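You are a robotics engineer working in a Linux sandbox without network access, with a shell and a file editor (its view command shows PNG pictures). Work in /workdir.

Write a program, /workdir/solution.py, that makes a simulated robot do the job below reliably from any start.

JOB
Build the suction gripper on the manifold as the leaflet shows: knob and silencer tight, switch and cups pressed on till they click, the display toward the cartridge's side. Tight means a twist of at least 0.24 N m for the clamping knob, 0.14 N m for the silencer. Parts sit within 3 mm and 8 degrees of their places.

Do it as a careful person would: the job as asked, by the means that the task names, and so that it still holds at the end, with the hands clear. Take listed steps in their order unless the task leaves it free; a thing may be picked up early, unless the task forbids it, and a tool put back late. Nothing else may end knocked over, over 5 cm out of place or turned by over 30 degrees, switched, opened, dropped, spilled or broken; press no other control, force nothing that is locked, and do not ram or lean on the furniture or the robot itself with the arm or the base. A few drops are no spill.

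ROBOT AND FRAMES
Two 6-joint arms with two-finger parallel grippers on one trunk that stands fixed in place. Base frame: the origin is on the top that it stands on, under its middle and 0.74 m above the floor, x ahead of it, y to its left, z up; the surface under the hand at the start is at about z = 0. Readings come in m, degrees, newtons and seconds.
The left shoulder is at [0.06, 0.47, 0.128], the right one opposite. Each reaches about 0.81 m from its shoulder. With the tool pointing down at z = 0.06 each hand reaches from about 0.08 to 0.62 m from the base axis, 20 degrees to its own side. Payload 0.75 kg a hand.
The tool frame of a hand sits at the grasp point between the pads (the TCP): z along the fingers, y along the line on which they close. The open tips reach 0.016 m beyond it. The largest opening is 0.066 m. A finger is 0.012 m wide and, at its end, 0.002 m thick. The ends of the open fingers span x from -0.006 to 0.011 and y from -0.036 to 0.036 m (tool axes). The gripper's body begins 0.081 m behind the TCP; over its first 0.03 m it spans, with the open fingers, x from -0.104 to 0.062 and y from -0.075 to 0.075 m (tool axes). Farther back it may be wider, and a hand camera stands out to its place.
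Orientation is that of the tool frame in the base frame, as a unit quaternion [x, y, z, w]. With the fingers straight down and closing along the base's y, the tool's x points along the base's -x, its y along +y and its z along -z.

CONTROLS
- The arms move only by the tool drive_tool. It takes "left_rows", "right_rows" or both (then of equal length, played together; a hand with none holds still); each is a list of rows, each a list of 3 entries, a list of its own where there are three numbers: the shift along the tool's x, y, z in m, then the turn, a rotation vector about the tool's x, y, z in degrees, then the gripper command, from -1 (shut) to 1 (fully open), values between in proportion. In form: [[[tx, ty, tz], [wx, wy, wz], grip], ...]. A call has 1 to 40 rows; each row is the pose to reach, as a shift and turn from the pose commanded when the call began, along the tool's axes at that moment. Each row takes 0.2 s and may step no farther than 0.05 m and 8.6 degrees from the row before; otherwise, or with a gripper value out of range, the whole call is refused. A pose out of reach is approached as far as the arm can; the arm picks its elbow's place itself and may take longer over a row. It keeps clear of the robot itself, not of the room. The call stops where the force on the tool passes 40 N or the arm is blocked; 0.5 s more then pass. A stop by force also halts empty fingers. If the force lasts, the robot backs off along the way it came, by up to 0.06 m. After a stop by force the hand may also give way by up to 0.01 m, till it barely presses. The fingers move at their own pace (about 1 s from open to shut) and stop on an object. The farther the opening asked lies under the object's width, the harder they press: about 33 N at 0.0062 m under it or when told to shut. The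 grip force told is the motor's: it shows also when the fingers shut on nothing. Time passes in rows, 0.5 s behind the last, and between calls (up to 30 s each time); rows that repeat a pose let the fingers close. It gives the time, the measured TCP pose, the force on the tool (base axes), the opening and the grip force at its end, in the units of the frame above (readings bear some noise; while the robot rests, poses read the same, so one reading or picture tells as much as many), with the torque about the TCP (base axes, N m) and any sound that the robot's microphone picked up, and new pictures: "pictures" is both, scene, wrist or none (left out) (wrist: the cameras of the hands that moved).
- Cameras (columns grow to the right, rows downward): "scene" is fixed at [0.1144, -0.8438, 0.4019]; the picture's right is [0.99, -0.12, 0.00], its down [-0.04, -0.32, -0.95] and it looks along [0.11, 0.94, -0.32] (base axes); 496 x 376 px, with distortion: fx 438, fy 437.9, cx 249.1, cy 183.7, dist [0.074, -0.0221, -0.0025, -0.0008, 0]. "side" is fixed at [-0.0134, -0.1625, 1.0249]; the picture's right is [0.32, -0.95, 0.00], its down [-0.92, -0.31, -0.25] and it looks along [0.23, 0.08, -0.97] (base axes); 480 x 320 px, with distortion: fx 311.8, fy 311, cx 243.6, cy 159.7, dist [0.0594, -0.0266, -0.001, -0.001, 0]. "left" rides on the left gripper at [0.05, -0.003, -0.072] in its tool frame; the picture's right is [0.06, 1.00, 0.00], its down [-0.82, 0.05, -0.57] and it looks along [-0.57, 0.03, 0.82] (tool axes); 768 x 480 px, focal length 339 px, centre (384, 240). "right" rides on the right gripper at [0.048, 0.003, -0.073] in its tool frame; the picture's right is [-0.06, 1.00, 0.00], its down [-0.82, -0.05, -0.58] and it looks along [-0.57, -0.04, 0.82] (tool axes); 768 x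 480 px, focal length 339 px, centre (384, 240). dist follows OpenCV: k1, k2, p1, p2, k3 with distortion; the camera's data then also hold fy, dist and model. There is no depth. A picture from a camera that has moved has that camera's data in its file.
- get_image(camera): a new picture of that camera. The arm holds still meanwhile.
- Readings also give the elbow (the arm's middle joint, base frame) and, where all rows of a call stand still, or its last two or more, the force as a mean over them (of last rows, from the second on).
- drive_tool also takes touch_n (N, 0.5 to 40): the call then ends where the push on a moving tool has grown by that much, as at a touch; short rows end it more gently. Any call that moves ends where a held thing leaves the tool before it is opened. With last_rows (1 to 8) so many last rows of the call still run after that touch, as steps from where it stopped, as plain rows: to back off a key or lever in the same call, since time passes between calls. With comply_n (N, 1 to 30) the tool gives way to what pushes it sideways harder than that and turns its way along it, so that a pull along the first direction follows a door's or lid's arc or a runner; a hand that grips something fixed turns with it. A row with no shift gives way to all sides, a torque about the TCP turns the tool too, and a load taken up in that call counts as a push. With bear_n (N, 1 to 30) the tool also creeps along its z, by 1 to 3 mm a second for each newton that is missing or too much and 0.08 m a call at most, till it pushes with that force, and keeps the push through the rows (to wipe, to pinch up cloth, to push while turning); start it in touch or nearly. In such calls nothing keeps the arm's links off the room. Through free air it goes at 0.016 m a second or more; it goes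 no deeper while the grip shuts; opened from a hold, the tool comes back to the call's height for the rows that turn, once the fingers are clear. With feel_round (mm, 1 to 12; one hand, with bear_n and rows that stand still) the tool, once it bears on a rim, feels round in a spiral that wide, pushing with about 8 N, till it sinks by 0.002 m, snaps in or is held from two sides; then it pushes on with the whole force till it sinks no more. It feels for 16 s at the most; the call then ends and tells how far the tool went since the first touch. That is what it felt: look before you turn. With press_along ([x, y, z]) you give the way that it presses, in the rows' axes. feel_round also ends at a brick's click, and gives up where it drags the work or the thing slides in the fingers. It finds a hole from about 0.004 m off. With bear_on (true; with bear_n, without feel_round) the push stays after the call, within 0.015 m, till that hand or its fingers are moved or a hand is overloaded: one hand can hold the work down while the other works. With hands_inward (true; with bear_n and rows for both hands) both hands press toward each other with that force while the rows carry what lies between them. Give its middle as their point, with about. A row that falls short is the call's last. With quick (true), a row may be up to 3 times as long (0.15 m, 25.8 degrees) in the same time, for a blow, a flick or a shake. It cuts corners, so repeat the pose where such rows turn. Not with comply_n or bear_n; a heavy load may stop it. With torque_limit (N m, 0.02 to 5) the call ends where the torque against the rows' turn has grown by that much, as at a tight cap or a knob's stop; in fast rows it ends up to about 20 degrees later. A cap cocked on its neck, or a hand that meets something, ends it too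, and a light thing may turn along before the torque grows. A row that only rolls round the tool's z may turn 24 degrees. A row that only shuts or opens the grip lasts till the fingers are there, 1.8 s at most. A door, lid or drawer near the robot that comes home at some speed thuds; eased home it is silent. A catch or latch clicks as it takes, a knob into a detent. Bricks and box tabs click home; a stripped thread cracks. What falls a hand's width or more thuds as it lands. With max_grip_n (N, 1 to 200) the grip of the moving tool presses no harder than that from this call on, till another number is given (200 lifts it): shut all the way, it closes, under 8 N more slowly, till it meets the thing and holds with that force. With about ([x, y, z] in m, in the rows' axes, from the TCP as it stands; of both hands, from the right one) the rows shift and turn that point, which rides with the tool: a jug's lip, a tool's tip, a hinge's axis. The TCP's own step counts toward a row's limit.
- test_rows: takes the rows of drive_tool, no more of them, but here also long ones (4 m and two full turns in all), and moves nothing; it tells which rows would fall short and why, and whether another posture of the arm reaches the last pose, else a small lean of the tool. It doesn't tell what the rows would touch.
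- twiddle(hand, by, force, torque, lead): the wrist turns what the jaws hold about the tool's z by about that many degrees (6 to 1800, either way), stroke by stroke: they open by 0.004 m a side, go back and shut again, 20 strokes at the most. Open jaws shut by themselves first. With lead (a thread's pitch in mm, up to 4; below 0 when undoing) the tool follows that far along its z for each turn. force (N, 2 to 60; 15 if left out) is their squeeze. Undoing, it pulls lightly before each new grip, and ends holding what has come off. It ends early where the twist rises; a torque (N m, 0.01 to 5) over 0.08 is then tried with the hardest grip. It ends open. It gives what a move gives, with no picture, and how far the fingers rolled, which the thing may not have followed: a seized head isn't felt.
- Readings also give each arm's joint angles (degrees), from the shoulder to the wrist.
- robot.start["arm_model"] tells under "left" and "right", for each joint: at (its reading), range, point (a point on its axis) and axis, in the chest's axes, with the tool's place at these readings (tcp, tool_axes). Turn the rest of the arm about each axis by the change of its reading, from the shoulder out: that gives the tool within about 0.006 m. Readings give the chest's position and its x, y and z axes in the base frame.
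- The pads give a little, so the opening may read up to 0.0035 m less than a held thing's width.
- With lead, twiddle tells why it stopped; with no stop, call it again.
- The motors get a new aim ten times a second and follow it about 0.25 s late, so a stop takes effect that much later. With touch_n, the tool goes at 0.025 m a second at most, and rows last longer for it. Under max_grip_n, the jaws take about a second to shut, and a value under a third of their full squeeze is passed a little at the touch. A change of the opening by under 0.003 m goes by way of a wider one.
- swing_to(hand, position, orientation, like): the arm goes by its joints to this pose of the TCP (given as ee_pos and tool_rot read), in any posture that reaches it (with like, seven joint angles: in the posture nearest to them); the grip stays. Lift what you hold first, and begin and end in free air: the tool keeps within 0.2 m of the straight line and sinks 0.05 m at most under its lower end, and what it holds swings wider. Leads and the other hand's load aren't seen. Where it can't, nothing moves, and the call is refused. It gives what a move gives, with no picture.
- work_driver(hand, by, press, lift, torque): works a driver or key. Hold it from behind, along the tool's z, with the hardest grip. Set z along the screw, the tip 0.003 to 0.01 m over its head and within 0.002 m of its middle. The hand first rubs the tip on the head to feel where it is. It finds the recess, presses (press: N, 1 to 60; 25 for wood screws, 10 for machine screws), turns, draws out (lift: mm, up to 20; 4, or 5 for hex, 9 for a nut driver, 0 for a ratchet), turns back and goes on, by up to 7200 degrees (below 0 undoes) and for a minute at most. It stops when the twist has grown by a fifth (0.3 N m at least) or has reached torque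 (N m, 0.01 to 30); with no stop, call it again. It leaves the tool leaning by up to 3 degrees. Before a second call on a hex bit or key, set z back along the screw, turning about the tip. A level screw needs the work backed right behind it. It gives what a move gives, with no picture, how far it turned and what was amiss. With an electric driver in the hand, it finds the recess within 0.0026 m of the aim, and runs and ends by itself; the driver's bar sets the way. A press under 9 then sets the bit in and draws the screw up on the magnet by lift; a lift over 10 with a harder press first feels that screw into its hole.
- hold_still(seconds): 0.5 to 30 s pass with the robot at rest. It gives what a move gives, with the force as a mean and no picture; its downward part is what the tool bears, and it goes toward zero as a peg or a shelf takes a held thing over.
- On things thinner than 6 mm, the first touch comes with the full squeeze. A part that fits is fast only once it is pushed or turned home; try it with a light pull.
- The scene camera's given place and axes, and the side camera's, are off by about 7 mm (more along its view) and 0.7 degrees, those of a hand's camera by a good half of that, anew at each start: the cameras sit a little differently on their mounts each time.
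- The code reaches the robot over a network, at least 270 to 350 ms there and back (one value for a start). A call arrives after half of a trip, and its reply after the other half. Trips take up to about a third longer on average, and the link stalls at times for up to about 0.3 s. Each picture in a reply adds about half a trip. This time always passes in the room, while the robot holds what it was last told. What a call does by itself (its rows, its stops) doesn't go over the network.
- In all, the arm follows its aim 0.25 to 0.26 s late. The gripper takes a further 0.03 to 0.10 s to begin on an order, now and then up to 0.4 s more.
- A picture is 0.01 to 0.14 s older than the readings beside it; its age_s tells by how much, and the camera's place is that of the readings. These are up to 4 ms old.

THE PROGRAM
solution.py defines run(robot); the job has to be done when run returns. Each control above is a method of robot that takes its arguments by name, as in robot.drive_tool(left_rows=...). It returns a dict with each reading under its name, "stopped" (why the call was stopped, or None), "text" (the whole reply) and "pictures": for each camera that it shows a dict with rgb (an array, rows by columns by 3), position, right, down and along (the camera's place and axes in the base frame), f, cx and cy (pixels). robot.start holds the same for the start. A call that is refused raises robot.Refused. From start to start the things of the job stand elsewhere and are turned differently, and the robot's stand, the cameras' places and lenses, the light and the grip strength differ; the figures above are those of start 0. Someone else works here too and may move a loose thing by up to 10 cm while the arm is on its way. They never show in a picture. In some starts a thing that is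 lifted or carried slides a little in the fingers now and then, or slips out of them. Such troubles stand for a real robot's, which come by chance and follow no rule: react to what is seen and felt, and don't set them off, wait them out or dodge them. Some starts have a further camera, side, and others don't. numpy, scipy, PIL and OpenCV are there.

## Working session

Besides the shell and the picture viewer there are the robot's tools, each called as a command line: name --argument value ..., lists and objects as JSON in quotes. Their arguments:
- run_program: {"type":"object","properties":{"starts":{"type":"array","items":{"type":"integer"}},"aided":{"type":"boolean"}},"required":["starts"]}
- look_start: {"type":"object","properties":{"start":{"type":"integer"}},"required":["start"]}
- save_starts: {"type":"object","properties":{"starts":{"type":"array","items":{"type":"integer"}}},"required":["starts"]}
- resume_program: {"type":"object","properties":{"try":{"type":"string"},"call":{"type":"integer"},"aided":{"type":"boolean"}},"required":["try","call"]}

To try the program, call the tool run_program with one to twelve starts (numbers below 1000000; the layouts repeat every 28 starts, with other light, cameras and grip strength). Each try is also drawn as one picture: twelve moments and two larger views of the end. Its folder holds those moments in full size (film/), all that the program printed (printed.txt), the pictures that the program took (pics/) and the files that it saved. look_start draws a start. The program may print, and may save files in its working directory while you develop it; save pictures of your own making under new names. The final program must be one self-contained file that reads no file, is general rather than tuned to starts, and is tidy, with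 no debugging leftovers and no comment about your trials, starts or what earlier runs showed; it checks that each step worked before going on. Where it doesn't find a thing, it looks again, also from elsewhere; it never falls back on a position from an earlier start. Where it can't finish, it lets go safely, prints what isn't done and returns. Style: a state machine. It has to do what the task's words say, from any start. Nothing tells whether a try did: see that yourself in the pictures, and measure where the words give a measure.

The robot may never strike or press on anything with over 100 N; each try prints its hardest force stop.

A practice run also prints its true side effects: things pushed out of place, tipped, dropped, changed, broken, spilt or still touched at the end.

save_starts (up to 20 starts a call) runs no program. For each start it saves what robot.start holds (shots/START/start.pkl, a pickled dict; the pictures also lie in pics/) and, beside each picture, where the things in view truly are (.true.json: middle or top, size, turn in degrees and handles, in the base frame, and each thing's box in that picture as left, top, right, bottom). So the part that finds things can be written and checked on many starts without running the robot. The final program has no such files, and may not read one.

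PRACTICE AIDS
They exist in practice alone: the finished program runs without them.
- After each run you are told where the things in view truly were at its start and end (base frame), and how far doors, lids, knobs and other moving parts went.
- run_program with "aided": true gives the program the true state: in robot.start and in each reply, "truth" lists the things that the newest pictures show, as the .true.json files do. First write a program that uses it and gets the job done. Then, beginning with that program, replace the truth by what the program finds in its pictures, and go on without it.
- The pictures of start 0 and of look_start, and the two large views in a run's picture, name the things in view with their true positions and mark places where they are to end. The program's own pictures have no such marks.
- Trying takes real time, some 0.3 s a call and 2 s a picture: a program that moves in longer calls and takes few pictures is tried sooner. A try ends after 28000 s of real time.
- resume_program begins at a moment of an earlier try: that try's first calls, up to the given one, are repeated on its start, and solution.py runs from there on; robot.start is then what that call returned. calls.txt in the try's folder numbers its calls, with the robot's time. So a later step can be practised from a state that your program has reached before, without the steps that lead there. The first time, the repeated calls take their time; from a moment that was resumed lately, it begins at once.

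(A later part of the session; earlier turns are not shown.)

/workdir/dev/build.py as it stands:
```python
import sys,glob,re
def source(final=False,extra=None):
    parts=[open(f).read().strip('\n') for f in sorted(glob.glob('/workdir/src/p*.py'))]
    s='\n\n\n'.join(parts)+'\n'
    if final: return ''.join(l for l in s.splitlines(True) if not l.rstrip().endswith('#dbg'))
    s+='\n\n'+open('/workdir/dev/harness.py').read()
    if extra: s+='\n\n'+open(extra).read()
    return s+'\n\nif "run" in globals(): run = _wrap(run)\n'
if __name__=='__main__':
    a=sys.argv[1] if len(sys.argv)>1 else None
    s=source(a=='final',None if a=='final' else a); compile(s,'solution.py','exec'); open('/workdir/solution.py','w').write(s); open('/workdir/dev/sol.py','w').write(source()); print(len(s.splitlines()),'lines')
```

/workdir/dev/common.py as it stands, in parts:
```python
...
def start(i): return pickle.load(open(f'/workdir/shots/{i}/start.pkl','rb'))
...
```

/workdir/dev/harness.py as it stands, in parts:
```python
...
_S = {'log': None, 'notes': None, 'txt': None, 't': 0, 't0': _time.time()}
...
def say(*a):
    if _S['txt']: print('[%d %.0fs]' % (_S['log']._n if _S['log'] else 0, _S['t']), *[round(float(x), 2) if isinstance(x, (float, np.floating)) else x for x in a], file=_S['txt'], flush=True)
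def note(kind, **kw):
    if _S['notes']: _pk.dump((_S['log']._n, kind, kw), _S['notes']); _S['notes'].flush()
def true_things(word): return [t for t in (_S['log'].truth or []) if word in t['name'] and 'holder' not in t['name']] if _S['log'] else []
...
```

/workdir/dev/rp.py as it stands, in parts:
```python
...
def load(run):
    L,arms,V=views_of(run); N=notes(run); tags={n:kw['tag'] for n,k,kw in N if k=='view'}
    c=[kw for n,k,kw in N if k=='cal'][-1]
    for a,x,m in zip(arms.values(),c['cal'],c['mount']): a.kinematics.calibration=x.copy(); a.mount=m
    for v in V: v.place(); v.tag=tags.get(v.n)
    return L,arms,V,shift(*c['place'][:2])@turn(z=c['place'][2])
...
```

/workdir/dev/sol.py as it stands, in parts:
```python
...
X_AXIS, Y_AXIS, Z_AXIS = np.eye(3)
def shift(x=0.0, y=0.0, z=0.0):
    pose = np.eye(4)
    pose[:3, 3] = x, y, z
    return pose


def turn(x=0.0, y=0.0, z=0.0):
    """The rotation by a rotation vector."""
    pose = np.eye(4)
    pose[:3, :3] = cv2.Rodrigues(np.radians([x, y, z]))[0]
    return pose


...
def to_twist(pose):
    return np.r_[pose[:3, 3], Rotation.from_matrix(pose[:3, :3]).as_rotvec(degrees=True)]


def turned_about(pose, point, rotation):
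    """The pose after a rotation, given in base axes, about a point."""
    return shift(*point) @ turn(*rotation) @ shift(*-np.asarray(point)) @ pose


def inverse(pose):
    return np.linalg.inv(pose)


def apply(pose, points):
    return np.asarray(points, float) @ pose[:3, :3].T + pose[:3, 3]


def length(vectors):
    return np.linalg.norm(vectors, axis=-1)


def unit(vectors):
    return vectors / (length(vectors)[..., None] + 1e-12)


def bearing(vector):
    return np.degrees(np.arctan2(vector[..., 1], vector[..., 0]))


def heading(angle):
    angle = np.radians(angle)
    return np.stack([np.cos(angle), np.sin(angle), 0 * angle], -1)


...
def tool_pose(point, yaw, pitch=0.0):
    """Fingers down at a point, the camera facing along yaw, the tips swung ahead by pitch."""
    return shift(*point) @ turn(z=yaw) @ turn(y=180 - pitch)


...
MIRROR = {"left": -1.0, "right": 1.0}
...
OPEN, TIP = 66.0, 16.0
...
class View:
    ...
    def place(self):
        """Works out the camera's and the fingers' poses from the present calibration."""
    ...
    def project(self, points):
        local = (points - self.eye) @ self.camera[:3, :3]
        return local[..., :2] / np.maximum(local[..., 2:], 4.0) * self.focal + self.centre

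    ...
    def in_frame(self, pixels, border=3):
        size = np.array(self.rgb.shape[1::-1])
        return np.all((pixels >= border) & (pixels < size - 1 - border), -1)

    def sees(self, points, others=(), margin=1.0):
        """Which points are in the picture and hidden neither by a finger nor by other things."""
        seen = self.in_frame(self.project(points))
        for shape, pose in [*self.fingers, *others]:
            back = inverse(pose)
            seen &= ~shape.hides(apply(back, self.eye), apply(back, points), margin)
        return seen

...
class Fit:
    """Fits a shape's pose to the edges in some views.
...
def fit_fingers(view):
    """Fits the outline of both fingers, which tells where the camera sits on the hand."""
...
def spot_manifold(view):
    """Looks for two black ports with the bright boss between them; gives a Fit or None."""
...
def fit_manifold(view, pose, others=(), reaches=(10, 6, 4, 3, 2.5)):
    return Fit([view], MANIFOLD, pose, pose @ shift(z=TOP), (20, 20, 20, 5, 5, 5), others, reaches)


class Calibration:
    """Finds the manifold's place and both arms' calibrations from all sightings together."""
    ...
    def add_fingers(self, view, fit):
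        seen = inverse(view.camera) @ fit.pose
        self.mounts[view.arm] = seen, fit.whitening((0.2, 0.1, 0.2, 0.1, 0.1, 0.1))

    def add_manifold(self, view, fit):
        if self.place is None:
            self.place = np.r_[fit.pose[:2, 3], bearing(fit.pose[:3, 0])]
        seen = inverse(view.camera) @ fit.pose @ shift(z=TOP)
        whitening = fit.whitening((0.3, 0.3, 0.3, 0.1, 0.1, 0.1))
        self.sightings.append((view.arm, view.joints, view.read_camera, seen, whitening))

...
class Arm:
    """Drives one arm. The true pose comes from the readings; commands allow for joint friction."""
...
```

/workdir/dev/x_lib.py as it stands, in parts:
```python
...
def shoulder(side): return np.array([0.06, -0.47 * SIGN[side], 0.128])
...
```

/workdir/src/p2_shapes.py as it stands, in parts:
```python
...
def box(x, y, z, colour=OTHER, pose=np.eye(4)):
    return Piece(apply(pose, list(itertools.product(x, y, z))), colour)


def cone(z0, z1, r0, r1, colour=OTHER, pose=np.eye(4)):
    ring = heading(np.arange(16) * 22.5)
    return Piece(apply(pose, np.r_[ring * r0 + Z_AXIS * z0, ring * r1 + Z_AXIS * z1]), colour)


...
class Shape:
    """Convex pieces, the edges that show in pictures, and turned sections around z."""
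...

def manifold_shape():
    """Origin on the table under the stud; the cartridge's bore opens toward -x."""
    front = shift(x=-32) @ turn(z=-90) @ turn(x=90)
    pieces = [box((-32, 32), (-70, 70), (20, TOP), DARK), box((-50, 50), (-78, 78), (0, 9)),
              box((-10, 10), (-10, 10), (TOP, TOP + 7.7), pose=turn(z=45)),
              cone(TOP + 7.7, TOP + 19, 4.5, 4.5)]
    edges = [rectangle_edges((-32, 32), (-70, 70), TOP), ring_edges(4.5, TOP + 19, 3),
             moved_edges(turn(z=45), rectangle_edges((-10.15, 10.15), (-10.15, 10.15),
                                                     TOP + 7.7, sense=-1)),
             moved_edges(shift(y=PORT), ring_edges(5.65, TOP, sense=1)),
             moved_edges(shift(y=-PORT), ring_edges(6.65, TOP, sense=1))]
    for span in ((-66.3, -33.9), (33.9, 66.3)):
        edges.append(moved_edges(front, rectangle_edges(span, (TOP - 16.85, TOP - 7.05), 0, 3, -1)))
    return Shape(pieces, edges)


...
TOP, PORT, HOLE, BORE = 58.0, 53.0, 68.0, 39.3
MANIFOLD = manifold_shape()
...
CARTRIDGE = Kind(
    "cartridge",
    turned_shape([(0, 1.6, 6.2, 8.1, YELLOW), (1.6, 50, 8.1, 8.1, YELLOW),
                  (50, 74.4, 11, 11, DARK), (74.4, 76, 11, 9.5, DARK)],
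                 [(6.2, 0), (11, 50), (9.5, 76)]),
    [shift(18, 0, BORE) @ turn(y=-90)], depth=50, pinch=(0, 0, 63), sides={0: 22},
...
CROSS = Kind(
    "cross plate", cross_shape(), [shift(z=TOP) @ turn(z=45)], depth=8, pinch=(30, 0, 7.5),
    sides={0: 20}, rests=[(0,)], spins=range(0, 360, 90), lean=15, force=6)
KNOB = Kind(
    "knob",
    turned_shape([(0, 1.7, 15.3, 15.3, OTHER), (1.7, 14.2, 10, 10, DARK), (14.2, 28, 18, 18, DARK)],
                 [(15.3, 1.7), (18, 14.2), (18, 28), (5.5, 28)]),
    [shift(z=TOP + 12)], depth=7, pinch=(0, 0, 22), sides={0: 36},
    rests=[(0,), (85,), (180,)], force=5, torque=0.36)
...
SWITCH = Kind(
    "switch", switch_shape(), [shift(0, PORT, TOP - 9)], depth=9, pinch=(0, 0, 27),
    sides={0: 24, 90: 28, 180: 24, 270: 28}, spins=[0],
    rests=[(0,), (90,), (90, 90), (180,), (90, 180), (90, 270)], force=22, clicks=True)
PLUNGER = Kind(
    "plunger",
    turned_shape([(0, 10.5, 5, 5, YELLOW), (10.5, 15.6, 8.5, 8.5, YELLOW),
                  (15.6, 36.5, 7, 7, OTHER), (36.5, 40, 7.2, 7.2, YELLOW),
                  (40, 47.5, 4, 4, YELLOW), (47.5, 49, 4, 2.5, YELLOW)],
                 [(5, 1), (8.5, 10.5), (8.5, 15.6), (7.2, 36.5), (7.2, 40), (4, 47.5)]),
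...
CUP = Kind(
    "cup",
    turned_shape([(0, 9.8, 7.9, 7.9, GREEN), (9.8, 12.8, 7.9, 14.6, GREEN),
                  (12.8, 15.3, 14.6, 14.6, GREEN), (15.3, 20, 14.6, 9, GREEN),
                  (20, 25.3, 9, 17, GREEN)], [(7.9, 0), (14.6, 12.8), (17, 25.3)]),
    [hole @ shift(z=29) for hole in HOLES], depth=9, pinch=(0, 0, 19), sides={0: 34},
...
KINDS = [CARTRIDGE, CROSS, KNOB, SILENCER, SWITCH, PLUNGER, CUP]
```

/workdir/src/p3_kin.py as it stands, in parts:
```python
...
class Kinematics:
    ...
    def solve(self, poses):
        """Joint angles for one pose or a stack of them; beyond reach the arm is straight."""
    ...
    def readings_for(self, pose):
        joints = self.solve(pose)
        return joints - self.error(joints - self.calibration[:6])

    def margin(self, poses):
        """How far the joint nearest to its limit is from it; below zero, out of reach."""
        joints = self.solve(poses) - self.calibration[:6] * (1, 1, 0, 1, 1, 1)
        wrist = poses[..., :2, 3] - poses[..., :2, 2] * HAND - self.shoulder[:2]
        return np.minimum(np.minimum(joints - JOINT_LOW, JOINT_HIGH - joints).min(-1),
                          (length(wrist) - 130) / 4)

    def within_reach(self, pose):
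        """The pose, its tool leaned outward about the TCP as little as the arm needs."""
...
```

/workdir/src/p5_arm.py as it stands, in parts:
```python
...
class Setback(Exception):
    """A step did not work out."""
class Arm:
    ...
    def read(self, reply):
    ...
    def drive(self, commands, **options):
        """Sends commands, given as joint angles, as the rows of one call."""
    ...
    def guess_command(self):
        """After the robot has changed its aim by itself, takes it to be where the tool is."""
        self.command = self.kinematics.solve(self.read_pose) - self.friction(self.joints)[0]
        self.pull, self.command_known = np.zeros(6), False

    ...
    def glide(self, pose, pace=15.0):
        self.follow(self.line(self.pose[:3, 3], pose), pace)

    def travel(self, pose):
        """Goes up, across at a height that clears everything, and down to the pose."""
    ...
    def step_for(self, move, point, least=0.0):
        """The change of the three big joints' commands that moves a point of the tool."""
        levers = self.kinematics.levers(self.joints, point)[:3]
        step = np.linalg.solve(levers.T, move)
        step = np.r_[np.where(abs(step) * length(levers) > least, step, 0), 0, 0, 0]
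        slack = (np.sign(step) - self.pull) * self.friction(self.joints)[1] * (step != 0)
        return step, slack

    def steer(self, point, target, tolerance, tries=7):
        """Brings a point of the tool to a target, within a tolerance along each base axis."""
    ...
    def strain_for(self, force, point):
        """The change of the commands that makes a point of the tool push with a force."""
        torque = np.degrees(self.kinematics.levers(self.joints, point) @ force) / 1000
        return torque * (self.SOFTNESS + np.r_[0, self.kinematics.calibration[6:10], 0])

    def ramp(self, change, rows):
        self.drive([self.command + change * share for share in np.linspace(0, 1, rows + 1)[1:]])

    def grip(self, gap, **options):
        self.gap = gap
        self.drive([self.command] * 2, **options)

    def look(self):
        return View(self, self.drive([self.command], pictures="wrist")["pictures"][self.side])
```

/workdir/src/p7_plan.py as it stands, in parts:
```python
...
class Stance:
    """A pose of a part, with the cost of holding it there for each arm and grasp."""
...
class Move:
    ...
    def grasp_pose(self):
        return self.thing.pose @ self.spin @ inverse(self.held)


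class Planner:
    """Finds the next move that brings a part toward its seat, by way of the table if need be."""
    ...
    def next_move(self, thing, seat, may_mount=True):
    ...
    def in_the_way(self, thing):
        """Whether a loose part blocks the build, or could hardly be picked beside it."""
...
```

```bash
cd /workdir && cat > src/p6_scene.py <<'EOF'
# ---------------------------------------------------------------- what stands where

CELL = 2.0
TABLE = (-160, -650, 0) + np.dstack([*np.mgrid[:430, :650] * CELL, np.zeros((430, 650))])


def table_cells(points):
    cells = ((points[..., :2] - TABLE[0, 0, :2]) / CELL + 0.5).astype(np.int32)
    return np.clip(cells, 0, np.array(TABLE.shape[:2], np.int32) - 1)


class Thing:
    """A part; seat is the number of the seat that it is mounted on, or None while it is loose."""

    def __init__(self, kind, pose):
        self.kind, self.pose, self.seat = kind, pose, None

    @property
    def middle(self):
        return apply(self.pose, self.kind.shape.middle)


class Scene:
    """What is known about the table."""

    def __init__(self, arms):
        self.calibration, self.things, self.views = Calibration(arms), [], []
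        self.robot_solids = [(Shape([cone(0, 110, 52, 52), cone(0, 400, 30, 30)]), np.eye(4))]
        for arm in arms:
            base = Shape([cone(0, 14, 115, 115), cone(0, 200, 70, 70)])
            self.robot_solids.append((base, shift(*arm.kinematics.shoulder[:2])))

    @property
    def manifold(self):
        return self.calibration.manifold

    def seat(self, kind, number):
        return self.manifold @ kind.seats[number]

    def mounted(self, kind, number):
        return next((t for t in self.things if t.kind is kind and t.seat == number), None)

    def loose(self, kind=None):
        return [t for t in self.things if t.seat is None and kind in (None, t.kind)]

    def open_seats(self):
        return [(kind, number) for kind in KINDS for number in range(len(kind.seats))
                if not self.mounted(kind, number)]

    def solids(self, *without):
        things = [(t.kind.shape, t.pose) for t in self.things if t not in without]
        return things + ([] if MANIFOLD in without else [(MANIFOLD, self.manifold)])

    def reserved(self):
        """The space that the rest of the build will take up, the cartridge's way in too."""
        solids = [(kind.shape, self.seat(kind, number)) for kind, number in self.open_seats()]
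        if not self.mounted(CARTRIDGE, 0):
            solids.append((Shape([box((-150, -32), (-32, 32), (0, 50))]), self.manifold))
        return solids

    def back(self):
        """The leaflet rises, sloping away, from behind everything else on the table."""
        return max(self.manifold[0, 3] + 125, *[t.middle[0] + 22 for t in self.things])

    def clutter(self):
        return TRUE_CLUTTER()

    def refit(self, thing, view, reaches=(14, 10, 6, 4, 3, 2)):
        upright = thing.pose[2, 2] > 0.9
        tilt = 0.4 if upright else 3
        spread = (6, 6, 1.5, tilt, tilt, 0.1 if upright and len(thing.kind.spins) > 4 else 8)
        return Fit([view], thing.kind.shape, thing.pose, shift(*thing.middle), spread,
                   self.solids(thing), reaches)
EOF
cat > src/p8_job.py <<'EOF'
# ---------------------------------------------------------------- the state machine


class Job:
    """Each state is a method that does one step, checks it, and returns the next state."""

    SURVEY = ((460, 50), (460, 20), (330, 10), (190, 30), (190, 85), (330, 95), (450, 75), (330, 52))
    ROUND_MANIFOLD = ((230, 0, 30), (200, -60, 10), (190, -120, 0), (210, -45, 35), (190, 0, 0),
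                      (210, 45, 35), (190, 60, 5), (190, 120, 0))

    def __init__(self, robot):
        self.robot = robot
        self.arms = [Arm(robot, side) for side in MIRROR]
        self.scene = Scene(self.arms)
        self.planner = Planner(self.arms, self.scene)
        self.active, self.move, self.setbacks = None, None, 0

    def run(self):
        state = self.survey
        while state:
            say('STATE', state.__name__, self.move and self.move.thing.kind.name)  #dbg
            try:
                state = state()
            except (Setback, self.robot.Refused) as setback:
                print(f"setback: {setback}")
                say('SETBACK', setback)  #dbg
                self.setbacks += 1
                state = self.recover if self.setbacks < 4 else None

    # -- looking round

    def use(self, arm):
        """Parks the other arm on its own side."""
        if self.active is not arm:
            other = self.arms[1 - self.arms.index(arm)]
            other.travel(self.overhead(other, 300, 0))
            self.active = arm

    def overhead(self, arm, radius, azimuth):
        kinematics = arm.kinematics
        x, y, _ = kinematics.shoulder + heading(kinematics.sign * azimuth) * radius
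        return kinematics.within_reach(tool_pose((x, y, 230), kinematics.sign * azimuth))

    def viewpoint(self, arm, target, distance, yaw, pitch, lowest=140):
        """A pose from which the camera sees the target clear of the fingers, or None."""
        kinematics = arm.kinematics
        azimuth = bearing(target - kinematics.shoulder)
        pose = tool_pose(target, azimuth + yaw, pitch) @ turn(y=-22) @ shift(z=-distance) @ turn(y=22)
        pose = pose @ shift(-48, 0, 73)
        for lean in range(0, 60, 2):
            leaned = turned_about(pose, target, -lean * heading(azimuth + 90))
            leaned[2, 3] = max(leaned[2, 3], lowest)
            if kinematics.margin(leaned) > 1 and leaned[2, 2] < -0.7:
                return leaned
        return None

    def survey(self):
        scene, calibration = self.scene, self.scene.calibration
        for arm in self.arms:
            self.use(arm)
            views = []
            for radius, azimuth in self.SURVEY:
                arm.travel(self.overhead(arm, radius, azimuth))
                views.append(arm.look())
                note('view', tag='survey')  #dbg
            scene.views += views
            fits = {view: fit_fingers(view) for view in views}
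            best = max(views, key=lambda view: fits[view].quality)
            calibration.add_fingers(best, fits[best])
            calibration.solve()
            for view in views:
                view.place()
                if fit := spot_manifold(view):
                    calibration.add_manifold(view, fit)
            calibration.solve()
            for distance, yaw, pitch in self.ROUND_MANIFOLD:
                pose = self.viewpoint(arm, apply(scene.manifold, Z_AXIS * TOP), distance, yaw, pitch)
                if pose is not None:
                    arm.travel(pose)
                    view = arm.look()
                    note('view', tag='calib')  #dbg
                    scene.views.append(view)
                    fit = fit_manifold(view, scene.manifold, reaches=(14, 10, 6, 4, 3, 2.5))
                    if fit.quality > 0.62 or (fit := spot_manifold(view)):
                        calibration.add_manifold(view, fit)
                        calibration.solve()
        for view in scene.views:
            view.place()
        note('cal', place=calibration.place, cal=[a.kinematics.calibration for a in self.arms], mount=[a.mount for a in self.arms])  #dbg
        TRUE_SEARCH(scene)
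        return self.choose

    def choose(self):
        scene = self.scene
        seats = scene.open_seats()
        if not seats:
            return self.finish
        kind, number = seats[0]
        for thing in scene.loose():
            if not scene.mounted(CROSS, 0) and thing.kind is not kind and self.planner.in_the_way(thing):
                self.move = self.planner.next_move(thing, 0, may_mount=False)
                break
        else:
            self.move = min((self.planner.next_move(thing, number) for thing in scene.loose(kind)), key=lambda move: move.cost)
        say('PLAN', self.move.thing.kind.name, self.move.arm.side, 'seat', self.move.seat, 'cost', self.move.cost, np.array(self.move.info), 'from', self.move.thing.middle, 'to', self.move.goal[:3, 3])  #dbg
        return self.reach

    def sight(self, view, **options):
        thing = self.move.thing
        fit = self.scene.refit(thing, view, **options)
        say('sight', fit.quality, fit.count, fit.twist)  #dbg
        note('view', tag='sight', things=[(thing.kind.name, fit.pose)])  #dbg
        if fit.quality < 0.4:
            raise Setback(f"the {thing.kind.name} is not where it was")
        thing.pose = fit.pose

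    def reach(self):
        move, arm = self.move, self.move.arm
        self.use(arm)
        arm.gap = OPEN
        arm.travel(shift(z=65) @ move.grasp_pose)
        self.sight(arm.look(), reaches=(24, 20, 14, 10, 6, 4, 3, 2))
        return self.grasp

    def grasp(self):
        move, arm, thing = self.move, self.move.arm, self.move.thing
        pinch = apply(move.held, thing.kind.pinch)
        arm.gap = move.width + Stance.PLAY
        top = apply(thing.pose, thing.kind.shape.corners)[:, 2].max()
        above = shift(z=top + 20 - move.grasp_pose[2, 3]) @ move.grasp_pose
        arm.glide(above)
        arm.steer(pinch, apply(above, pinch), (2, 2, 4))
        arm.glide(shift(z=3) @ move.grasp_pose, 10)
        self.sight(arm.look())
        arm.steer(pinch, apply(move.grasp_pose, pinch), (0.8, 0.8, 1.3))
        move.held = inverse(arm.pose) @ thing.pose @ move.spin
        move.held[1, 3] -= apply(move.held, thing.kind.pinch)[1]
        arm.grip(0)
        say('gripped', arm.opening, move.width)  #dbg
        self.find_held(arm.look())
        if abs(arm.opening - move.width) > 7:
            raise Setback(f"the fingers missed the {thing.kind.name}")
        return self.carry

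    def find_held(self, view):
        move, kind = self.move, self.move.thing.kind
        frame = view.tool @ shift(*apply(move.held, kind.pinch))
        fit = Fit([view], kind.shape, view.tool @ move.held, frame, (2, 0.7, 2, 1.5, 4, 1.5), reaches=(14, 10, 6, 4, 3, 2))
        say('held', fit.quality, fit.count, fit.twist, 'open', view.opening)  #dbg
        note('view', tag='held', things=[(kind.name, fit.pose)])  #dbg
        if fit.quality > 0.4:
            move.held = inverse(view.tool) @ fit.pose
        move.thing.pose = view.tool @ move.held

    def tool_at(self, height):
        move = self.move
        way = move.goal[:3, 2] if move.seat is not None else Z_AXIS
        return shift(*way * height) @ move.goal @ inverse(move.held)

    def carry(self):
        move, arm = self.move, self.move.arm
        arm.glide(shift(z=25) @ arm.pose, 10)
        arm.travel(self.tool_at(22 + (move.thing.kind.depth if move.seat is not None else 0)))
        if arm.opening < 4:
            raise Setback(f"the {move.thing.kind.name} slipped out of the fingers")
        return self.set_down if move.seat is None else self.align

    def set_down(self):
        move, arm, thing = self.move, self.move.arm, self.move.thing
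        self.find_held(arm.look())
        arm.glide(self.tool_at(5), 8)
        foot = move.held[:3, 3]
        arm.steer(foot, move.goal[:3, 3] - Z_AXIS * 0.7, (5, 5, 0.9), tries=3)
        thing.pose = shift(*(apply(arm.pose, foot) - move.goal[:3, 3])[:2]) @ move.goal
        return self.release

    def aim(self):
        move, scene, kind = self.move, self.scene, self.move.thing.kind
        view = move.arm.look()
        self.find_held(view)
        base = {KNOB: scene.mounted(CROSS, 0), PLUNGER: scene.mounted(CROSS, 0), CUP: scene.mounted(PLUNGER, move.seat)}.get(kind)
        shape, pose = (base.kind.shape, base.pose) if base else (MANIFOLD, scene.manifold)
        seat = pose @ (inverse(base.kind.seats[base.seat]) if base else np.eye(4)) @ kind.seats[move.seat]
        fit = Fit([view], shape, pose, shift(*apply(seat, Z_AXIS * kind.depth)), (2, 2, 1, 0.4, 0.4, 1), scene.solids(base or MANIFOLD), (10, 6, 4, 3, 2))
        say('base', fit.quality, fit.count, fit.twist)  #dbg
        note('view', tag='base', things=[(base.kind.name if base else 'manifold', fit.pose)])  #dbg
        if fit.quality > 0.4:
            seat = fit.pose @ inverse(pose) @ seat
        spin = bearing((inverse(seat) @ move.goal)[:3, 0])
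        move.goal = seat @ turn(z=spin if len(kind.spins) > 4 else 90 * round(spin / 90))

    def align(self):
        move, arm, kind = self.move, self.move.arm, self.move.thing.kind
        way = abs(move.goal[:3, 2])
        self.aim()
        arm.glide(self.tool_at(kind.depth + 8), 6)
        arm.steer(move.held[:3, 3], apply(move.goal, Z_AXIS * (kind.depth + 7)), 1.2 + 1.5 * way)
        self.aim()
        arm.steer(move.held[:3, 3], apply(move.goal, Z_AXIS * (kind.depth + 3)), 0.5 + way)
        self.report('aligned')  #dbg
        return self.insert

    def report(self, text):  #dbg
        say(text, to_twist(inverse(self.move.goal) @ self.move.arm.pose @ self.move.held), 'F', self.move.arm.force, 'open', self.move.arm.opening)  #dbg

    def height(self):
        """How far the held part is from its seat, along its way in."""
        return (inverse(self.move.goal) @ self.move.arm.pose @ self.move.held)[2, 3]

    def wiggle(self, force):
        move, arm = self.move, self.move.arm
        ways = heading(np.arange(10) * 45.0) @ move.goal[:3, :3].T
        arm.drive([arm.command + arm.strain_for(way * force, move.held[:3, 3]) for way in ways] + [arm.command])
        self.report('wiggled')  #dbg

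    def insert(self):
        move, arm, kind = self.move, self.move.arm, self.move.thing.kind
        foot, way = move.held[:3, 3], -move.goal[:3, 2]
        arm.heard = ""
        step, slack = arm.step_for(way * (self.height() - kind.depth + 6), foot, 0.4)
        arm.ramp(step + slack + arm.strain_for(way * 2, foot), 4)
        self.report('entered')  #dbg
        for force in (2.5, 4):
            if self.height() > kind.depth - 3.5:
                self.wiggle(force)
        if kind is CARTRIDGE:
            while self.height() > 4:
                before = self.height()
                offset = arm.command - arm.kinematics.readings_for(arm.pose)
                arm.ramp(arm.kinematics.readings_for(shift(*way * min(before, 12)) @ arm.pose) + offset - arm.command, 3)
                self.report('slid')  #dbg
                if self.height() > before - 2:
                    break
        elif not kind.torque:
            arm.ramp(arm.step_for(way * (kind.depth - 6), foot)[0], 2)
            self.report('down')  #dbg
        self.aim()
        self.report('seen')  #dbg
        return self.screw if kind.torque else self.press

    def press(self):
        move, arm, kind = self.move, self.move.arm, self.move.thing.kind
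        strain = arm.strain_for(-move.goal[:3, 2] * kind.force, move.held[:3, 3])
        for _ in range(3):
            arm.ramp(strain / 3, 2)
            self.report('pressed')  #dbg
        arm.ramp(-strain, 3)
        self.report('eased')  #dbg
        self.aim()
        self.report('seen')  #dbg
        return self.release

    def screw(self):
        move, arm, kind = self.move, self.move.arm, self.move.thing.kind
        for _ in range(3):
            reply = self.robot.twiddle(hand=arm.side, by=720, force=20, torque=kind.torque, lead=2.0)
            arm.read(reply)
            self.report('screwed')  #dbg
            if 'tight' in reply['text'] or 'twist' in reply['text']:
                break
        arm.guess_command()
        arm.gap = arm.opening
        return self.release

    def release(self):
        move, arm, thing = self.move, self.move.arm, self.move.thing
        arm.grip(move.width + Stance.PLAY)
        self.report('let go')  #dbg
        arm.glide(shift(z=60) @ arm.pose)
        if move.seat is not None:
            thing.seat, thing.pose = move.seat, shift(*move.goal[:3, 3]) @ shift(*-self.scene.seat(thing.kind, move.seat)[:3, 3]) @ self.scene.seat(thing.kind, move.seat)
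        return self.check

    def check(self):
        move, arm, thing = self.move, self.move.arm, self.move.thing
        arm.grip(OPEN)
        view = arm.look()
        TRUE_REPORT(self.scene, thing)
        self.sight(view)
        return self.choose

    def recover(self):
        arm = self.active
        arm.grip(min(OPEN, arm.opening + 14))
        arm.travel(self.overhead(arm, 400, 50))
        arm.look()
        TRUE_SEARCH(self.scene)
        return self.choose

    def finish(self):
        arm = self.active
        for yaw in (-50, 0, 50):
            pose = self.viewpoint(arm, apply(self.scene.manifold, Z_AXIS * 80), 260, yaw, 30, 190)
            if pose is not None:
                arm.travel(pose)
                arm.look()
                note('view', tag='final')  #dbg
        arm.travel(self.overhead(arm, 300, 0))


def run(robot):
    Job(robot).run()
EOF
cat >> dev/harness.py <<'EOF'
def TRUE_CLUTTER():
    m = np.zeros(TABLE.shape[:2], bool)
    for t in _S['log'].truth:
        if 'holder' in t['name']:
            q = abs((TABLE - np.array(t['centre']) * 1000) @ turn(z=t['yaw'])[:3, :3]); m |= (q[..., 0] < t['size'][0] * 500) & (q[..., 1] < t['size'][1] * 500)
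    return m
def TRUE_SEARCH(scene):
    scene.things = [t for t in scene.things if t.seat is not None]
    for kind in KINDS:
        for t in true_things(kind.name):
            c = np.array(t['centre']) * 1000
            if any(o.kind is kind and length(o.middle - c) < 25 for o in scene.things): continue
            tilt = t.get('tilt', 0); views = sorted([v for v in scene.views if v.sees(c[None], scene.solids(), 8).all() and v.in_frame(v.project(c), 30)], key=lambda v: length(v.eye - c))[:1]
            if kind is CARTRIDGE: rests, yaws = kind.rests[:1], range(0, 360, 90)
            elif tilt < 30: rests, yaws = kind.rests[:1], [90]
            else: rests, yaws = kind.rests[1:], range(0, 360, 90)
            G = [Thing(kind, shift(*c[:2], c[2] - apply(r, kind.shape.middle)[2]) @ turn(z=t['yaw'] + y) @ r) for r in rests for y in yaws]
            g = max(G, key=lambda g: sum(scene.refit(g, v).quality for v in views)); scene.things.append(g)
def TRUE_REPORT(scene, thing):
    T = true_things(thing.kind.name)
    if not T: return
    h = [t for t in _S['log'].start['truth'] if 'plunger holder' in t['name']][0]['centre']; m = np.round((scene.manifold[:2, 3] - (26, 0)) / 50) * 50 + (26, 0)
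    t = min(T, key=lambda t: length(np.array(t['centre']) * 1000 - thing.middle))
    want = apply(shift(*m) @ thing.kind.seats[thing.seat], thing.kind.shape.middle) if thing.seat is not None else thing.middle
    say('TRUTH', thing.kind.name, np.array(t['centre']) * 1000 - want, 'yaw', t['yaw'], 'tilt', t.get('tilt', 0))
EOF
cd dev && python3 build.py && cat > t6.py <<'EOF'
from rp import *
import time,sys
for s in (5,10,16,18,19):
    L,arms,V,M=load(f'008_start{s}'); A=list(arms.values())
    class Lg: truth=L[0][3]['truth']; _n=0
    S._S['log']=Lg
    sc=Scene(A); sc.calibration.place=np.r_[M[:2,3],bearing(M[:3,0])]; sc.views=V; t=time.time(); TRUE_SEARCH(sc); pl=Planner(A,sc); print('start',s,time.time()-t)
    if s==16:
        th=sc.loose(SWITCH)[0]; v=[v for v in V if v.n==41][0]; print('display seen?',-th.pose[:3,0]@unit(v.eye-th.middle))
    for th in sc.things:
        t=time.time(); w=pl.in_the_way(th)
        try: m=pl.next_move(th,0,not w)
        except Setback as e: print(e); continue
        if m.cost>3: print(f'{th.kind.name:12}',th.middle.round(),'way' if w else '',m.arm.side,m.seat,round(m.cost,1),np.array(m.info),m.goal[:3,3].round(),m.goal[2,2].round(1),round(time.time()-t,1))
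EOF
python3 t6.py
```

```text
1499 lines
start 5 1.9444618225097656
cartridge    [338. 304.  10.]  left 0 10.2 [-75.    29.     5.35   4.84] [448.   1.  39.] 0.0 0.2
knob         [254.  37.  14.] way left None 17.3 [ 0. 48.  0.  0.] [220. -82.   0.] 1.0 1.1
silencer     [258. -22.  33.] way right None 7.0 [ 0. 48.  0.  0.] [ 220. -154.    0.] 1.0 1.0
switch       [194. 126.  12.]  left 0 10.5 [-52.5  130.     2.36   8.14] [429.  54.  49.] 1.0 1.9
plunger      [362.  -7.  25.] way right None 7.3 [ 0.   48.    0.07  0.  ] [134.  64.   0.] 1.0 0.9
start 10 1.6471800804138184
silencer     [-43. 205.  33.]  left None 7.0 [ 0. 48.  0.  0.] [120.  42.   0.] 1.0 0.9
switch       [256.  71.  14.]  left 0 6.2 [52.5  62.    0.56  5.6 ] [279.   3.  49.] 1.0 0.3
plunger      [336. -96.  25.] way right None 7.2 [-15.    44.     0.13   0.07] [ 160. -284.    0.] 1.0 0.7
plunger      [140. -45.  25.] way right None 7.0 [ 0. 48.  0.  0.] [ 160. -284.    0.] 1.0 0.8
cup          [189. -50.  13.] way right None 7.1 [ 0.   48.    0.05  0.  ] [ 162. -280.    0.] 1.0 0.8
start 16 1.239623785018921
display seen? 0.6692251812847312
cartridge    [244. 251.  10.]  left 0 3.4 [-67.5   31.     0.64   2.74] [447. -99.  39.] 0.0 0.2
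cross plate  [450. 185.   6.]  left 0 7.0 [37.5  59.    1.09  5.93] [429. -99.  58.] 1.0 0.2
cup          [ 517. -151.   13.] way right None 7.3 [ 0.   48.    0.03  0.  ] [192.  70.   0.] 1.0 0.8
start 18 1.4520020484924316
cartridge    [339. 352.  15.]  left 0 3.2 [-67.5   31.     1.32   1.92] [402. 145.  39.] 0.0 0.3
knob         [454. 150.  14.] way left None 7.0 [ 0.   48.    0.04  0.  ] [146.   0.   0.] 1.0 0.8
cup          [ 223. -305.   13.]  right None 7.1 [ 0. 48.  0.  0.] [194. -84.   0.] 1.0 0.9
start 19 1.5340995788574219
cartridge    [217. 275.  24.]  left 0 3.6 [-67.5   31.     1.69   1.96] [395.  49.  39.] 0.0 0.2
knob         [344. -50.  14.]  right None 7.0 [ 0. 48.  0.  0.] [170.  86.   0.] 1.0 0.8
silencer     [467. 120.  12.] way left None 16.0 [90.   72.    0.07  0.01] [144.  29.  12.] 0.0 0.9
plunger      [ 412. -273.    8.]  right 0 12.4 [-60.    33.     2.26  10.17] [425.  97.  59.] 1.0 1.0
plunger      [524.  46.   8.] way left None 19.5 [112.5   79.     0.62   0.63] [ 194. -111.    9.] -0.1 1.1
cup          [449. -13.  13.] way right None 7.2 [ 7.5  50.    0.1   0.02] [138.   0.   0.] 1.0 0.7
cup          [270.  58.  13.] way left None 7.0 [ 0. 48.  0.  0.] [220. -38.   0.] 1.0 1.0
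```

run_program --starts '[18,8,12]' --aided true

```text
start 18: the program ran to its end; ended at 1216 s after 532 calls; force stops 0; side effects: none; picture: runs/009_start18/film.png
truly, at the start (base frame, m): ejector cartridge middle [0.339, 0.352, 0.015], turned -103.0 degrees; cross plate middle [0.382, 0.402, 0.006], turned 91.0 degrees; spring plunger middle [0.259, -0.065, 0.025], turned -109.0 degrees; spring plunger middle [0.461, 0.014, 0.025], turned -24.0 degrees; spring plunger middle [0.397, -0.102, 0.025], turned -8.0 degrees; spring plunger middle [0.332, 0.043, 0.025], turned 167.0 degrees; clamping knob middle [0.454, 0.15, 0.014], turned -102.0 degrees; silencer middle [0.126, 0.227, 0.033], turned -144.0 degrees; vacuum switch middle [0.403, 0.249, 0.022], turned 159.0 degrees; suction cup middle [0.23, 0.261, 0.013], turned 140.0 degrees; suction cup middle [0.127, -0.116, 0.013], turned -145.0 degrees; suction cup middle [0.223, -0.305, 0.013], turned 130.0 degrees; suction cup middle [0.222, -0.015, 0.013], turned 5.0 degrees; plunger holder middle [0.34, -0.09, 0.008], turned -90.0 degrees; fittings holder middle [0.24, 0.385, 0.012], turned -90.0 degrees; leaflet middle [0.608, 0.228, 0.133], turned -95.0 degrees
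truly, at the end (base frame, m): ejector cartridge middle [0.36, 0.15, 0.039], turned -90.0 degrees; cross plate middle [0.38, 0.15, 0.064], turned 44.0 degrees; spring plunger middle [0.428, 0.101, 0.082], turned -75.0 degrees; spring plunger middle [0.429, 0.197, 0.082], turned -2.0 degrees; spring plunger middle [0.332, 0.102, 0.082], turned -15.0 degrees; spring plunger middle [0.245, 0.169, 0.008], turned -94.0 degrees; clamping knob middle [0.38, 0.15, 0.084], turned -30.0 degrees; silencer middle [0.38, 0.097, 0.083], turned -131.0 degrees; vacuum switch middle [0.38, 0.203, 0.071], turned -90.0 degrees; suction cup middle [0.343, 0.196, 0.083], turned 147.0 degrees; suction cup middle [0.429, 0.197, 0.112], turned -91.0 degrees; suction cup middle [0.332, 0.102, 0.112], turned 164.0 degrees; suction cup middle [0.428, 0.101, 0.112], turned 45.0 degrees; fittings holder middle [0.24, 0.385, 0.012], turned -90.0 degrees; leaflet middle [0.608, 0.228, 0.133], turned -95.0 degrees; plunger holder middle [0.34, -0.09, 0.008], turned -90.0 degrees
setback: the knob is not where it was
setback: the cup is not where it was

start 8: the program ran to its end; ended at 334 s after 149 calls; force stops 0; side effects: none; picture: runs/009_start8/film.png
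truly, at the start (base frame, m): ejector cartridge middle [0.302, 0.102, 0.01], turned 129.0 degrees; cross plate middle [0.35, 0.185, 0.006], turned -1.0 degrees; spring plunger middle [0.138, 0.061, 0.025], turned -13.0 degrees; spring plunger middle [0.282, -0.108, 0.025], turned 8.0 degrees; spring plunger middle [0.167, -0.064, 0.025], turned 34.0 degrees; spring plunger middle [0.383, -0.151, 0.025], turned 30.0 degrees; clamping knob middle [0.213, 0.019, 0.014], turned -163.0 degrees; silencer middle [0.143, 0.117, 0.033], turned -32.0 degrees; vacuum switch middle [0.068, 0.102, 0.022], turned 160.0 degrees; suction cup middle [0.061, -0.146, 0.013], turned -95.0 degrees; suction cup middle [0.416, 0.053, 0.013], turned -58.0 degrees; suction cup middle [0.237, -0.049, 0.013], turned -160.0 degrees; suction cup middle [0.194, -0.265, 0.013], turned -33.0 degrees; plunger holder middle [0.29, -0.24, 0.008], turned -90.0 degrees; leaflet middle [0.579, -0.109, 0.133], turned -84.0 degrees; fittings holder middle [0.19, 0.235, 0.012], turned -90.0 degrees
truly, at the end (base frame, m): ejector cartridge middle [0.302, 0.102, 0.01], turned 129.0 degrees; cross plate middle [0.35, 0.185, 0.006], turned -1.0 degrees; spring plunger middle [0.138, 0.061, 0.025], turned -13.0 degrees; spring plunger middle [0.282, -0.108, 0.025], turned 8.0 degrees; spring plunger middle [0.167, -0.064, 0.025], turned 34.0 degrees; spring plunger middle [0.383, -0.151, 0.025], turned 30.0 degrees; clamping knob middle [0.13, -0.164, 0.014], turned -165.0 degrees; silencer middle [0.143, 0.117, 0.033], turned -32.0 degrees; vacuum switch middle [0.068, 0.102, 0.022], turned 160.0 degrees; suction cup middle [0.061, -0.146, 0.013], turned -95.0 degrees; suction cup middle [0.283,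 0.252, 0.013], turned -105.0 degrees; suction cup middle [0.107, -0.092, 0.013], turned -180.0 degrees; suction cup middle [0.194, -0.265, 0.013], turned -33.0 degrees; fittings holder middle [0.19, 0.235, 0.012], turned -90.0 degrees; leaflet middle [0.579, -0.109, 0.133], turned -84.0 degrees; plunger holder middle [0.29, -0.24, 0.008], turned -90.0 degrees
setback: the cartridge is not where it was
setback: the cartridge is not where it was
setback: the cartridge is not where it was
setback: the cartridge is not where it was

start 12: the program ran to its end; ended at 338 s after 174 calls; force stops 1, the hardest at 46 N; side effects: none; picture: runs/009_start12/film.png
truly, at the start (base frame, m): ejector cartridge middle [0.386, 0.273, 0.01], turned -163.0 degrees; cross plate middle [0.412, 0.202, 0.006], turned 60.0 degrees; spring plunger middle [0.435, -0.033, 0.025], turned 156.0 degrees; spring plunger middle [0.165, 0.08, 0.025], turned -149.0 degrees; spring plunger middle [0.279, 0.008, 0.025], turned -102.0 degrees; spring plunger middle [0.242, -0.138, 0.025], turned 143.0 degrees; clamping knob middle [0.159, 0.015, 0.014], turned 154.0 degrees; silencer middle [0.195, 0.374, 0.033], turned 155.0 degrees; vacuum switch middle [0.255, 0.073, 0.022], turned 147.0 degrees; suction cup middle [0.311, -0.1, 0.013], turned -49.0 degrees; suction cup middle [0.438, -0.122, 0.013], turned -172.0 degrees; suction cup middle [0.071, -0.182, 0.013], turned 51.0 degrees; suction cup middle [0.357, -0.422, 0.013], turned 7.0 degrees; plunger holder middle [0.34, -0.24, 0.008], turned -90.0 degrees; fittings holder middle [0.24, 0.235, 0.012], turned -90.0 degrees; leaflet middle [0.643, 0.057, 0.133], turned -89.0 degrees
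truly, at the end (base frame, m): ejector cartridge middle [0.335, 0.0, 0.038], turned 73.0 degrees; cross plate middle [0.413, 0.202, 0.006], turned 63.0 degrees; spring plunger middle [0.171, -0.066, 0.025], turned -136.0 degrees; spring plunger middle [0.165, 0.08, 0.025], turned -149.0 degrees; spring plunger middle [0.138, 0.154, 0.025], turned -106.0 degrees; spring plunger middle [0.242, -0.138, 0.025], turned 143.0 degrees; clamping knob middle [0.159, 0.015, 0.014], turned 154.0 degrees; silencer middle [0.195, 0.374, 0.033], turned 155.0 degrees; vacuum switch middle [0.255, 0.073, 0.022], turned 147.0 degrees; suction cup middle [0.311, -0.1, 0.013], turned -49.0 degrees; suction cup middle [0.438, -0.122, 0.013], turned -172.0 degrees; suction cup middle [0.071, -0.182, 0.013], turned 51.0 degrees; suction cup middle [0.357, -0.422, 0.013], turned 7.0 degrees; fittings holder middle [0.24, 0.235, 0.012], turned -90.0 degrees; plunger holder middle [0.34, -0.24, 0.008], turned -90.0 degrees; leaflet middle [0.643, 0.057, 0.133], turned -89.0 degrees
setback: the plunger is not where it was
setback: the cartridge is not where it was
setback: the cartridge is not where it was
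setback: the right arm stopped short
```

```bash
cd /workdir && grep -v STATE runs/009_start8/dbg.txt | cut -c1-260 | head -150
```

```text
[70 150s] PLAN knob right seat None cost 7.0 [ 0. 48.  0.  0.] from [213.  19.  14.] to [ 134. -162.    0.]
[72 158s] sight 0.76 121 [ 1.31  1.   -3.46  0.28 -0.02  0.  ]
[73 160s]   steer [ 0.59 -0.96 -0.39] [-1.  1.  1.]
[75 163s] sight 0.58 127 [ 0.33  0.38  1.1   0.06 -0.24 -0.  ]
[75 163s]   steer [ 0.39 -0.19 -1.81] [-1.  1.  1.]
[76 165s]   steer [ 0.2  -0.49 -0.43] [-1.  1.  1.]
[77 166s] gripped 34.9 36.0
[78 168s] held 0.59 112 [ 0.54 -0.01 -1.39  0.95 -7.93  0.12] open 34.9
[81 175s] held 0.5 101 [ 0.45  0.18  0.32  0.65 -8.09  0.15] open 34.9
[82 177s]   steer [ 0.86  2.55 -4.23] [-1.  1.  1.]
[83 179s]   steer [-0.4  -1.97 -1.54] [-1.  1. -1.]
[84 180s]   steer [-0.06 -0.75 -0.94] [-1.  1.  1.]
[86 183s] let go [-1.26 -0.15 -2.28  0.08  0.97 -0.13] F [0.3 0.1 2.1] open 50.0
[89 188s] TRUTH knob [-3.93 -1.99  0.  ] yaw -165.0 tilt 0
[89 188s] sight 0.88 105 [-0.52 -0.73 -4.09  0.13  0.03  0.  ]
[89 188s] PLAN cup left seat None cost 7.12 [ 0.   48.    0.07  0.  ] from [416.  53.  13.] to [286. 252.   0.]
[92 200s] sight 0.97 66 [1.   0.74 0.43 0.03 0.15 0.  ]
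[93 202s]   steer [ 0.33  0.64 -0.23] [-1.  1.  1.]
[95 205s] sight 0.96 71 [-0.03 -0.12  0.19  0.06  0.23 -0.  ]
[95 205s]   steer [-0.04  0.11 -2.28] [-1.  1.  1.]
[96 206s]   steer [ 0.46 -0.1  -0.28] [-1.  1.  1.]
[97 208s] gripped 30.6 34.0
[98 210s] held 0.98 59 [ 0.21 -0.01 -2.    0.17  0.02 -0.  ] open 30.6
[101 217s] held 0.77 57 [-0.25 -0.07  0.47 -0.9  -2.74 -0.04] open 30.6
[102 220s]   steer [ 0.04  0.08 -4.95] [0.78 1.   1.  ]
[103 221s]   steer [ 1.21 -0.55 -2.25] [0.78 1.   1.  ]
[104 222s]   steer [ 1.21 -0.44 -2.15] [0.78 1.   1.  ]
[106 226s] let go [-0.94 -0.86  1.34 -0.39  0.5  -0.08] F [-0.1 -1.4  0.4] open 47.5
[109 232s] TRUTH cup [-1.89 -0.44  0.35] yaw -105.0 tilt 0
[109 232s] sight 0.94 65 [-0.36  0.36  1.63  0.07  0.   -0.  ]
[109 232s] PLAN cup right seat None cost 7.1 [ 0.   48.    0.    0.01] from [237. -49.  13.] to [110. -92.   0.]
[112 244s] sight 0.88 67 [2.43 0.57 0.47 0.09 0.01 0.  ]
[113 246s]   steer [-0.15 -0.06 -0.26] [-1.  1.  1.]
[115 249s] sight 0.9 71 [-0.16  0.04  0.08 -0.01 -0.11 -0.  ]
[115 249s]   steer [-0.3  -0.13 -2.66] [-0.47  1.    1.  ]
[116 251s]   steer [0.4  1.42 1.66] [-0.47  1.    1.  ]
[117 252s]   steer [-0.7  -0.32  1.05] [-0.47  1.   -1.  ]
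[118 253s]   steer [-0.78 -0.33  1.05] [-0.47 -0.81  0.9 ]
[119 255s]   steer [-0.1  -0.31 -0.45] [ 1. -1.  1.]
[120 256s] gripped 31.1 34.0
[121 258s] held 0.88 60 [ 0.16  0.01  0.37 -0.    0.59 -0.  ] open 31.1
[124 264s] held 0.81 56 [-0.13  0.07  0.72  0.75 -5.05  0.05] open 31.1
[125 266s]   steer [ 0.45  3.27 -3.53] [-1.  1.  1.]
[126 268s]   steer [-0.31 -0.65 -1.55] [-1.  1. -1.]
[127 269s]   steer [-0.48 -1.36 -1.56] [-1.  1.  1.]
[129 272s] let go [-0.69 -0.55 -1.76 -0.07  0.66 -0.1 ] F [-0.1  1.   2.1] open 48.2
[132 277s] TRUTH cup [-3.48 -1.36  0.35] yaw -180.0 tilt 0
[132 277s] sight 0.94 62 [-1.49 -1.65  0.4  -0.05 -0.    0.  ]
[132 277s] PLAN cartridge right seat 0 cost 48.6 [-67.5   30.    44.06   4.54] from [302. 102.  10.] to [349.33   1.34  39.3 ]
[134 285s] sight 0.31 25 [-2.86 -2.08  0.1   0.31  0.21 -2.27]
[134 285s] SETBACK the cartridge is not where it was
[137 293s] PLAN cartridge right seat 0 cost 48.6 [-67.5   30.    44.06   4.54] from [302. 102.  10.] to [349.33   1.34  39.3 ]
[139 302s] sight 0.0 0 [ 14.02 -15.42  -9.03  -9.58 -10.45   7.52]
[139 302s] SETBACK the cartridge is not where it was
[142 309s] PLAN cartridge right seat 0 cost 48.6 [-67.5   30.    44.06   4.54] from [302. 102.  10.] to [349.33   1.34  39.3 ]
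[144 318s] sight 0.0 0 [ 17.86 -21.   -10.76 -13.29 -10.36   3.18]
[144 318s] SETBACK the cartridge is not where it was
[147 325s] PLAN cartridge right seat 0 cost 48.6 [-67.5   30.    44.06   4.54] from [302. 102.  10.] to [349.33   1.34  39.3 ]
[149 334s] sight 0.0 1 [ 13.02 -11.8   -8.13  -5.85 -11.53  13.34]
[149 334s] SETBACK the cartridge is not where it was
[149 334s] real 365.41 cpu 31.01
```

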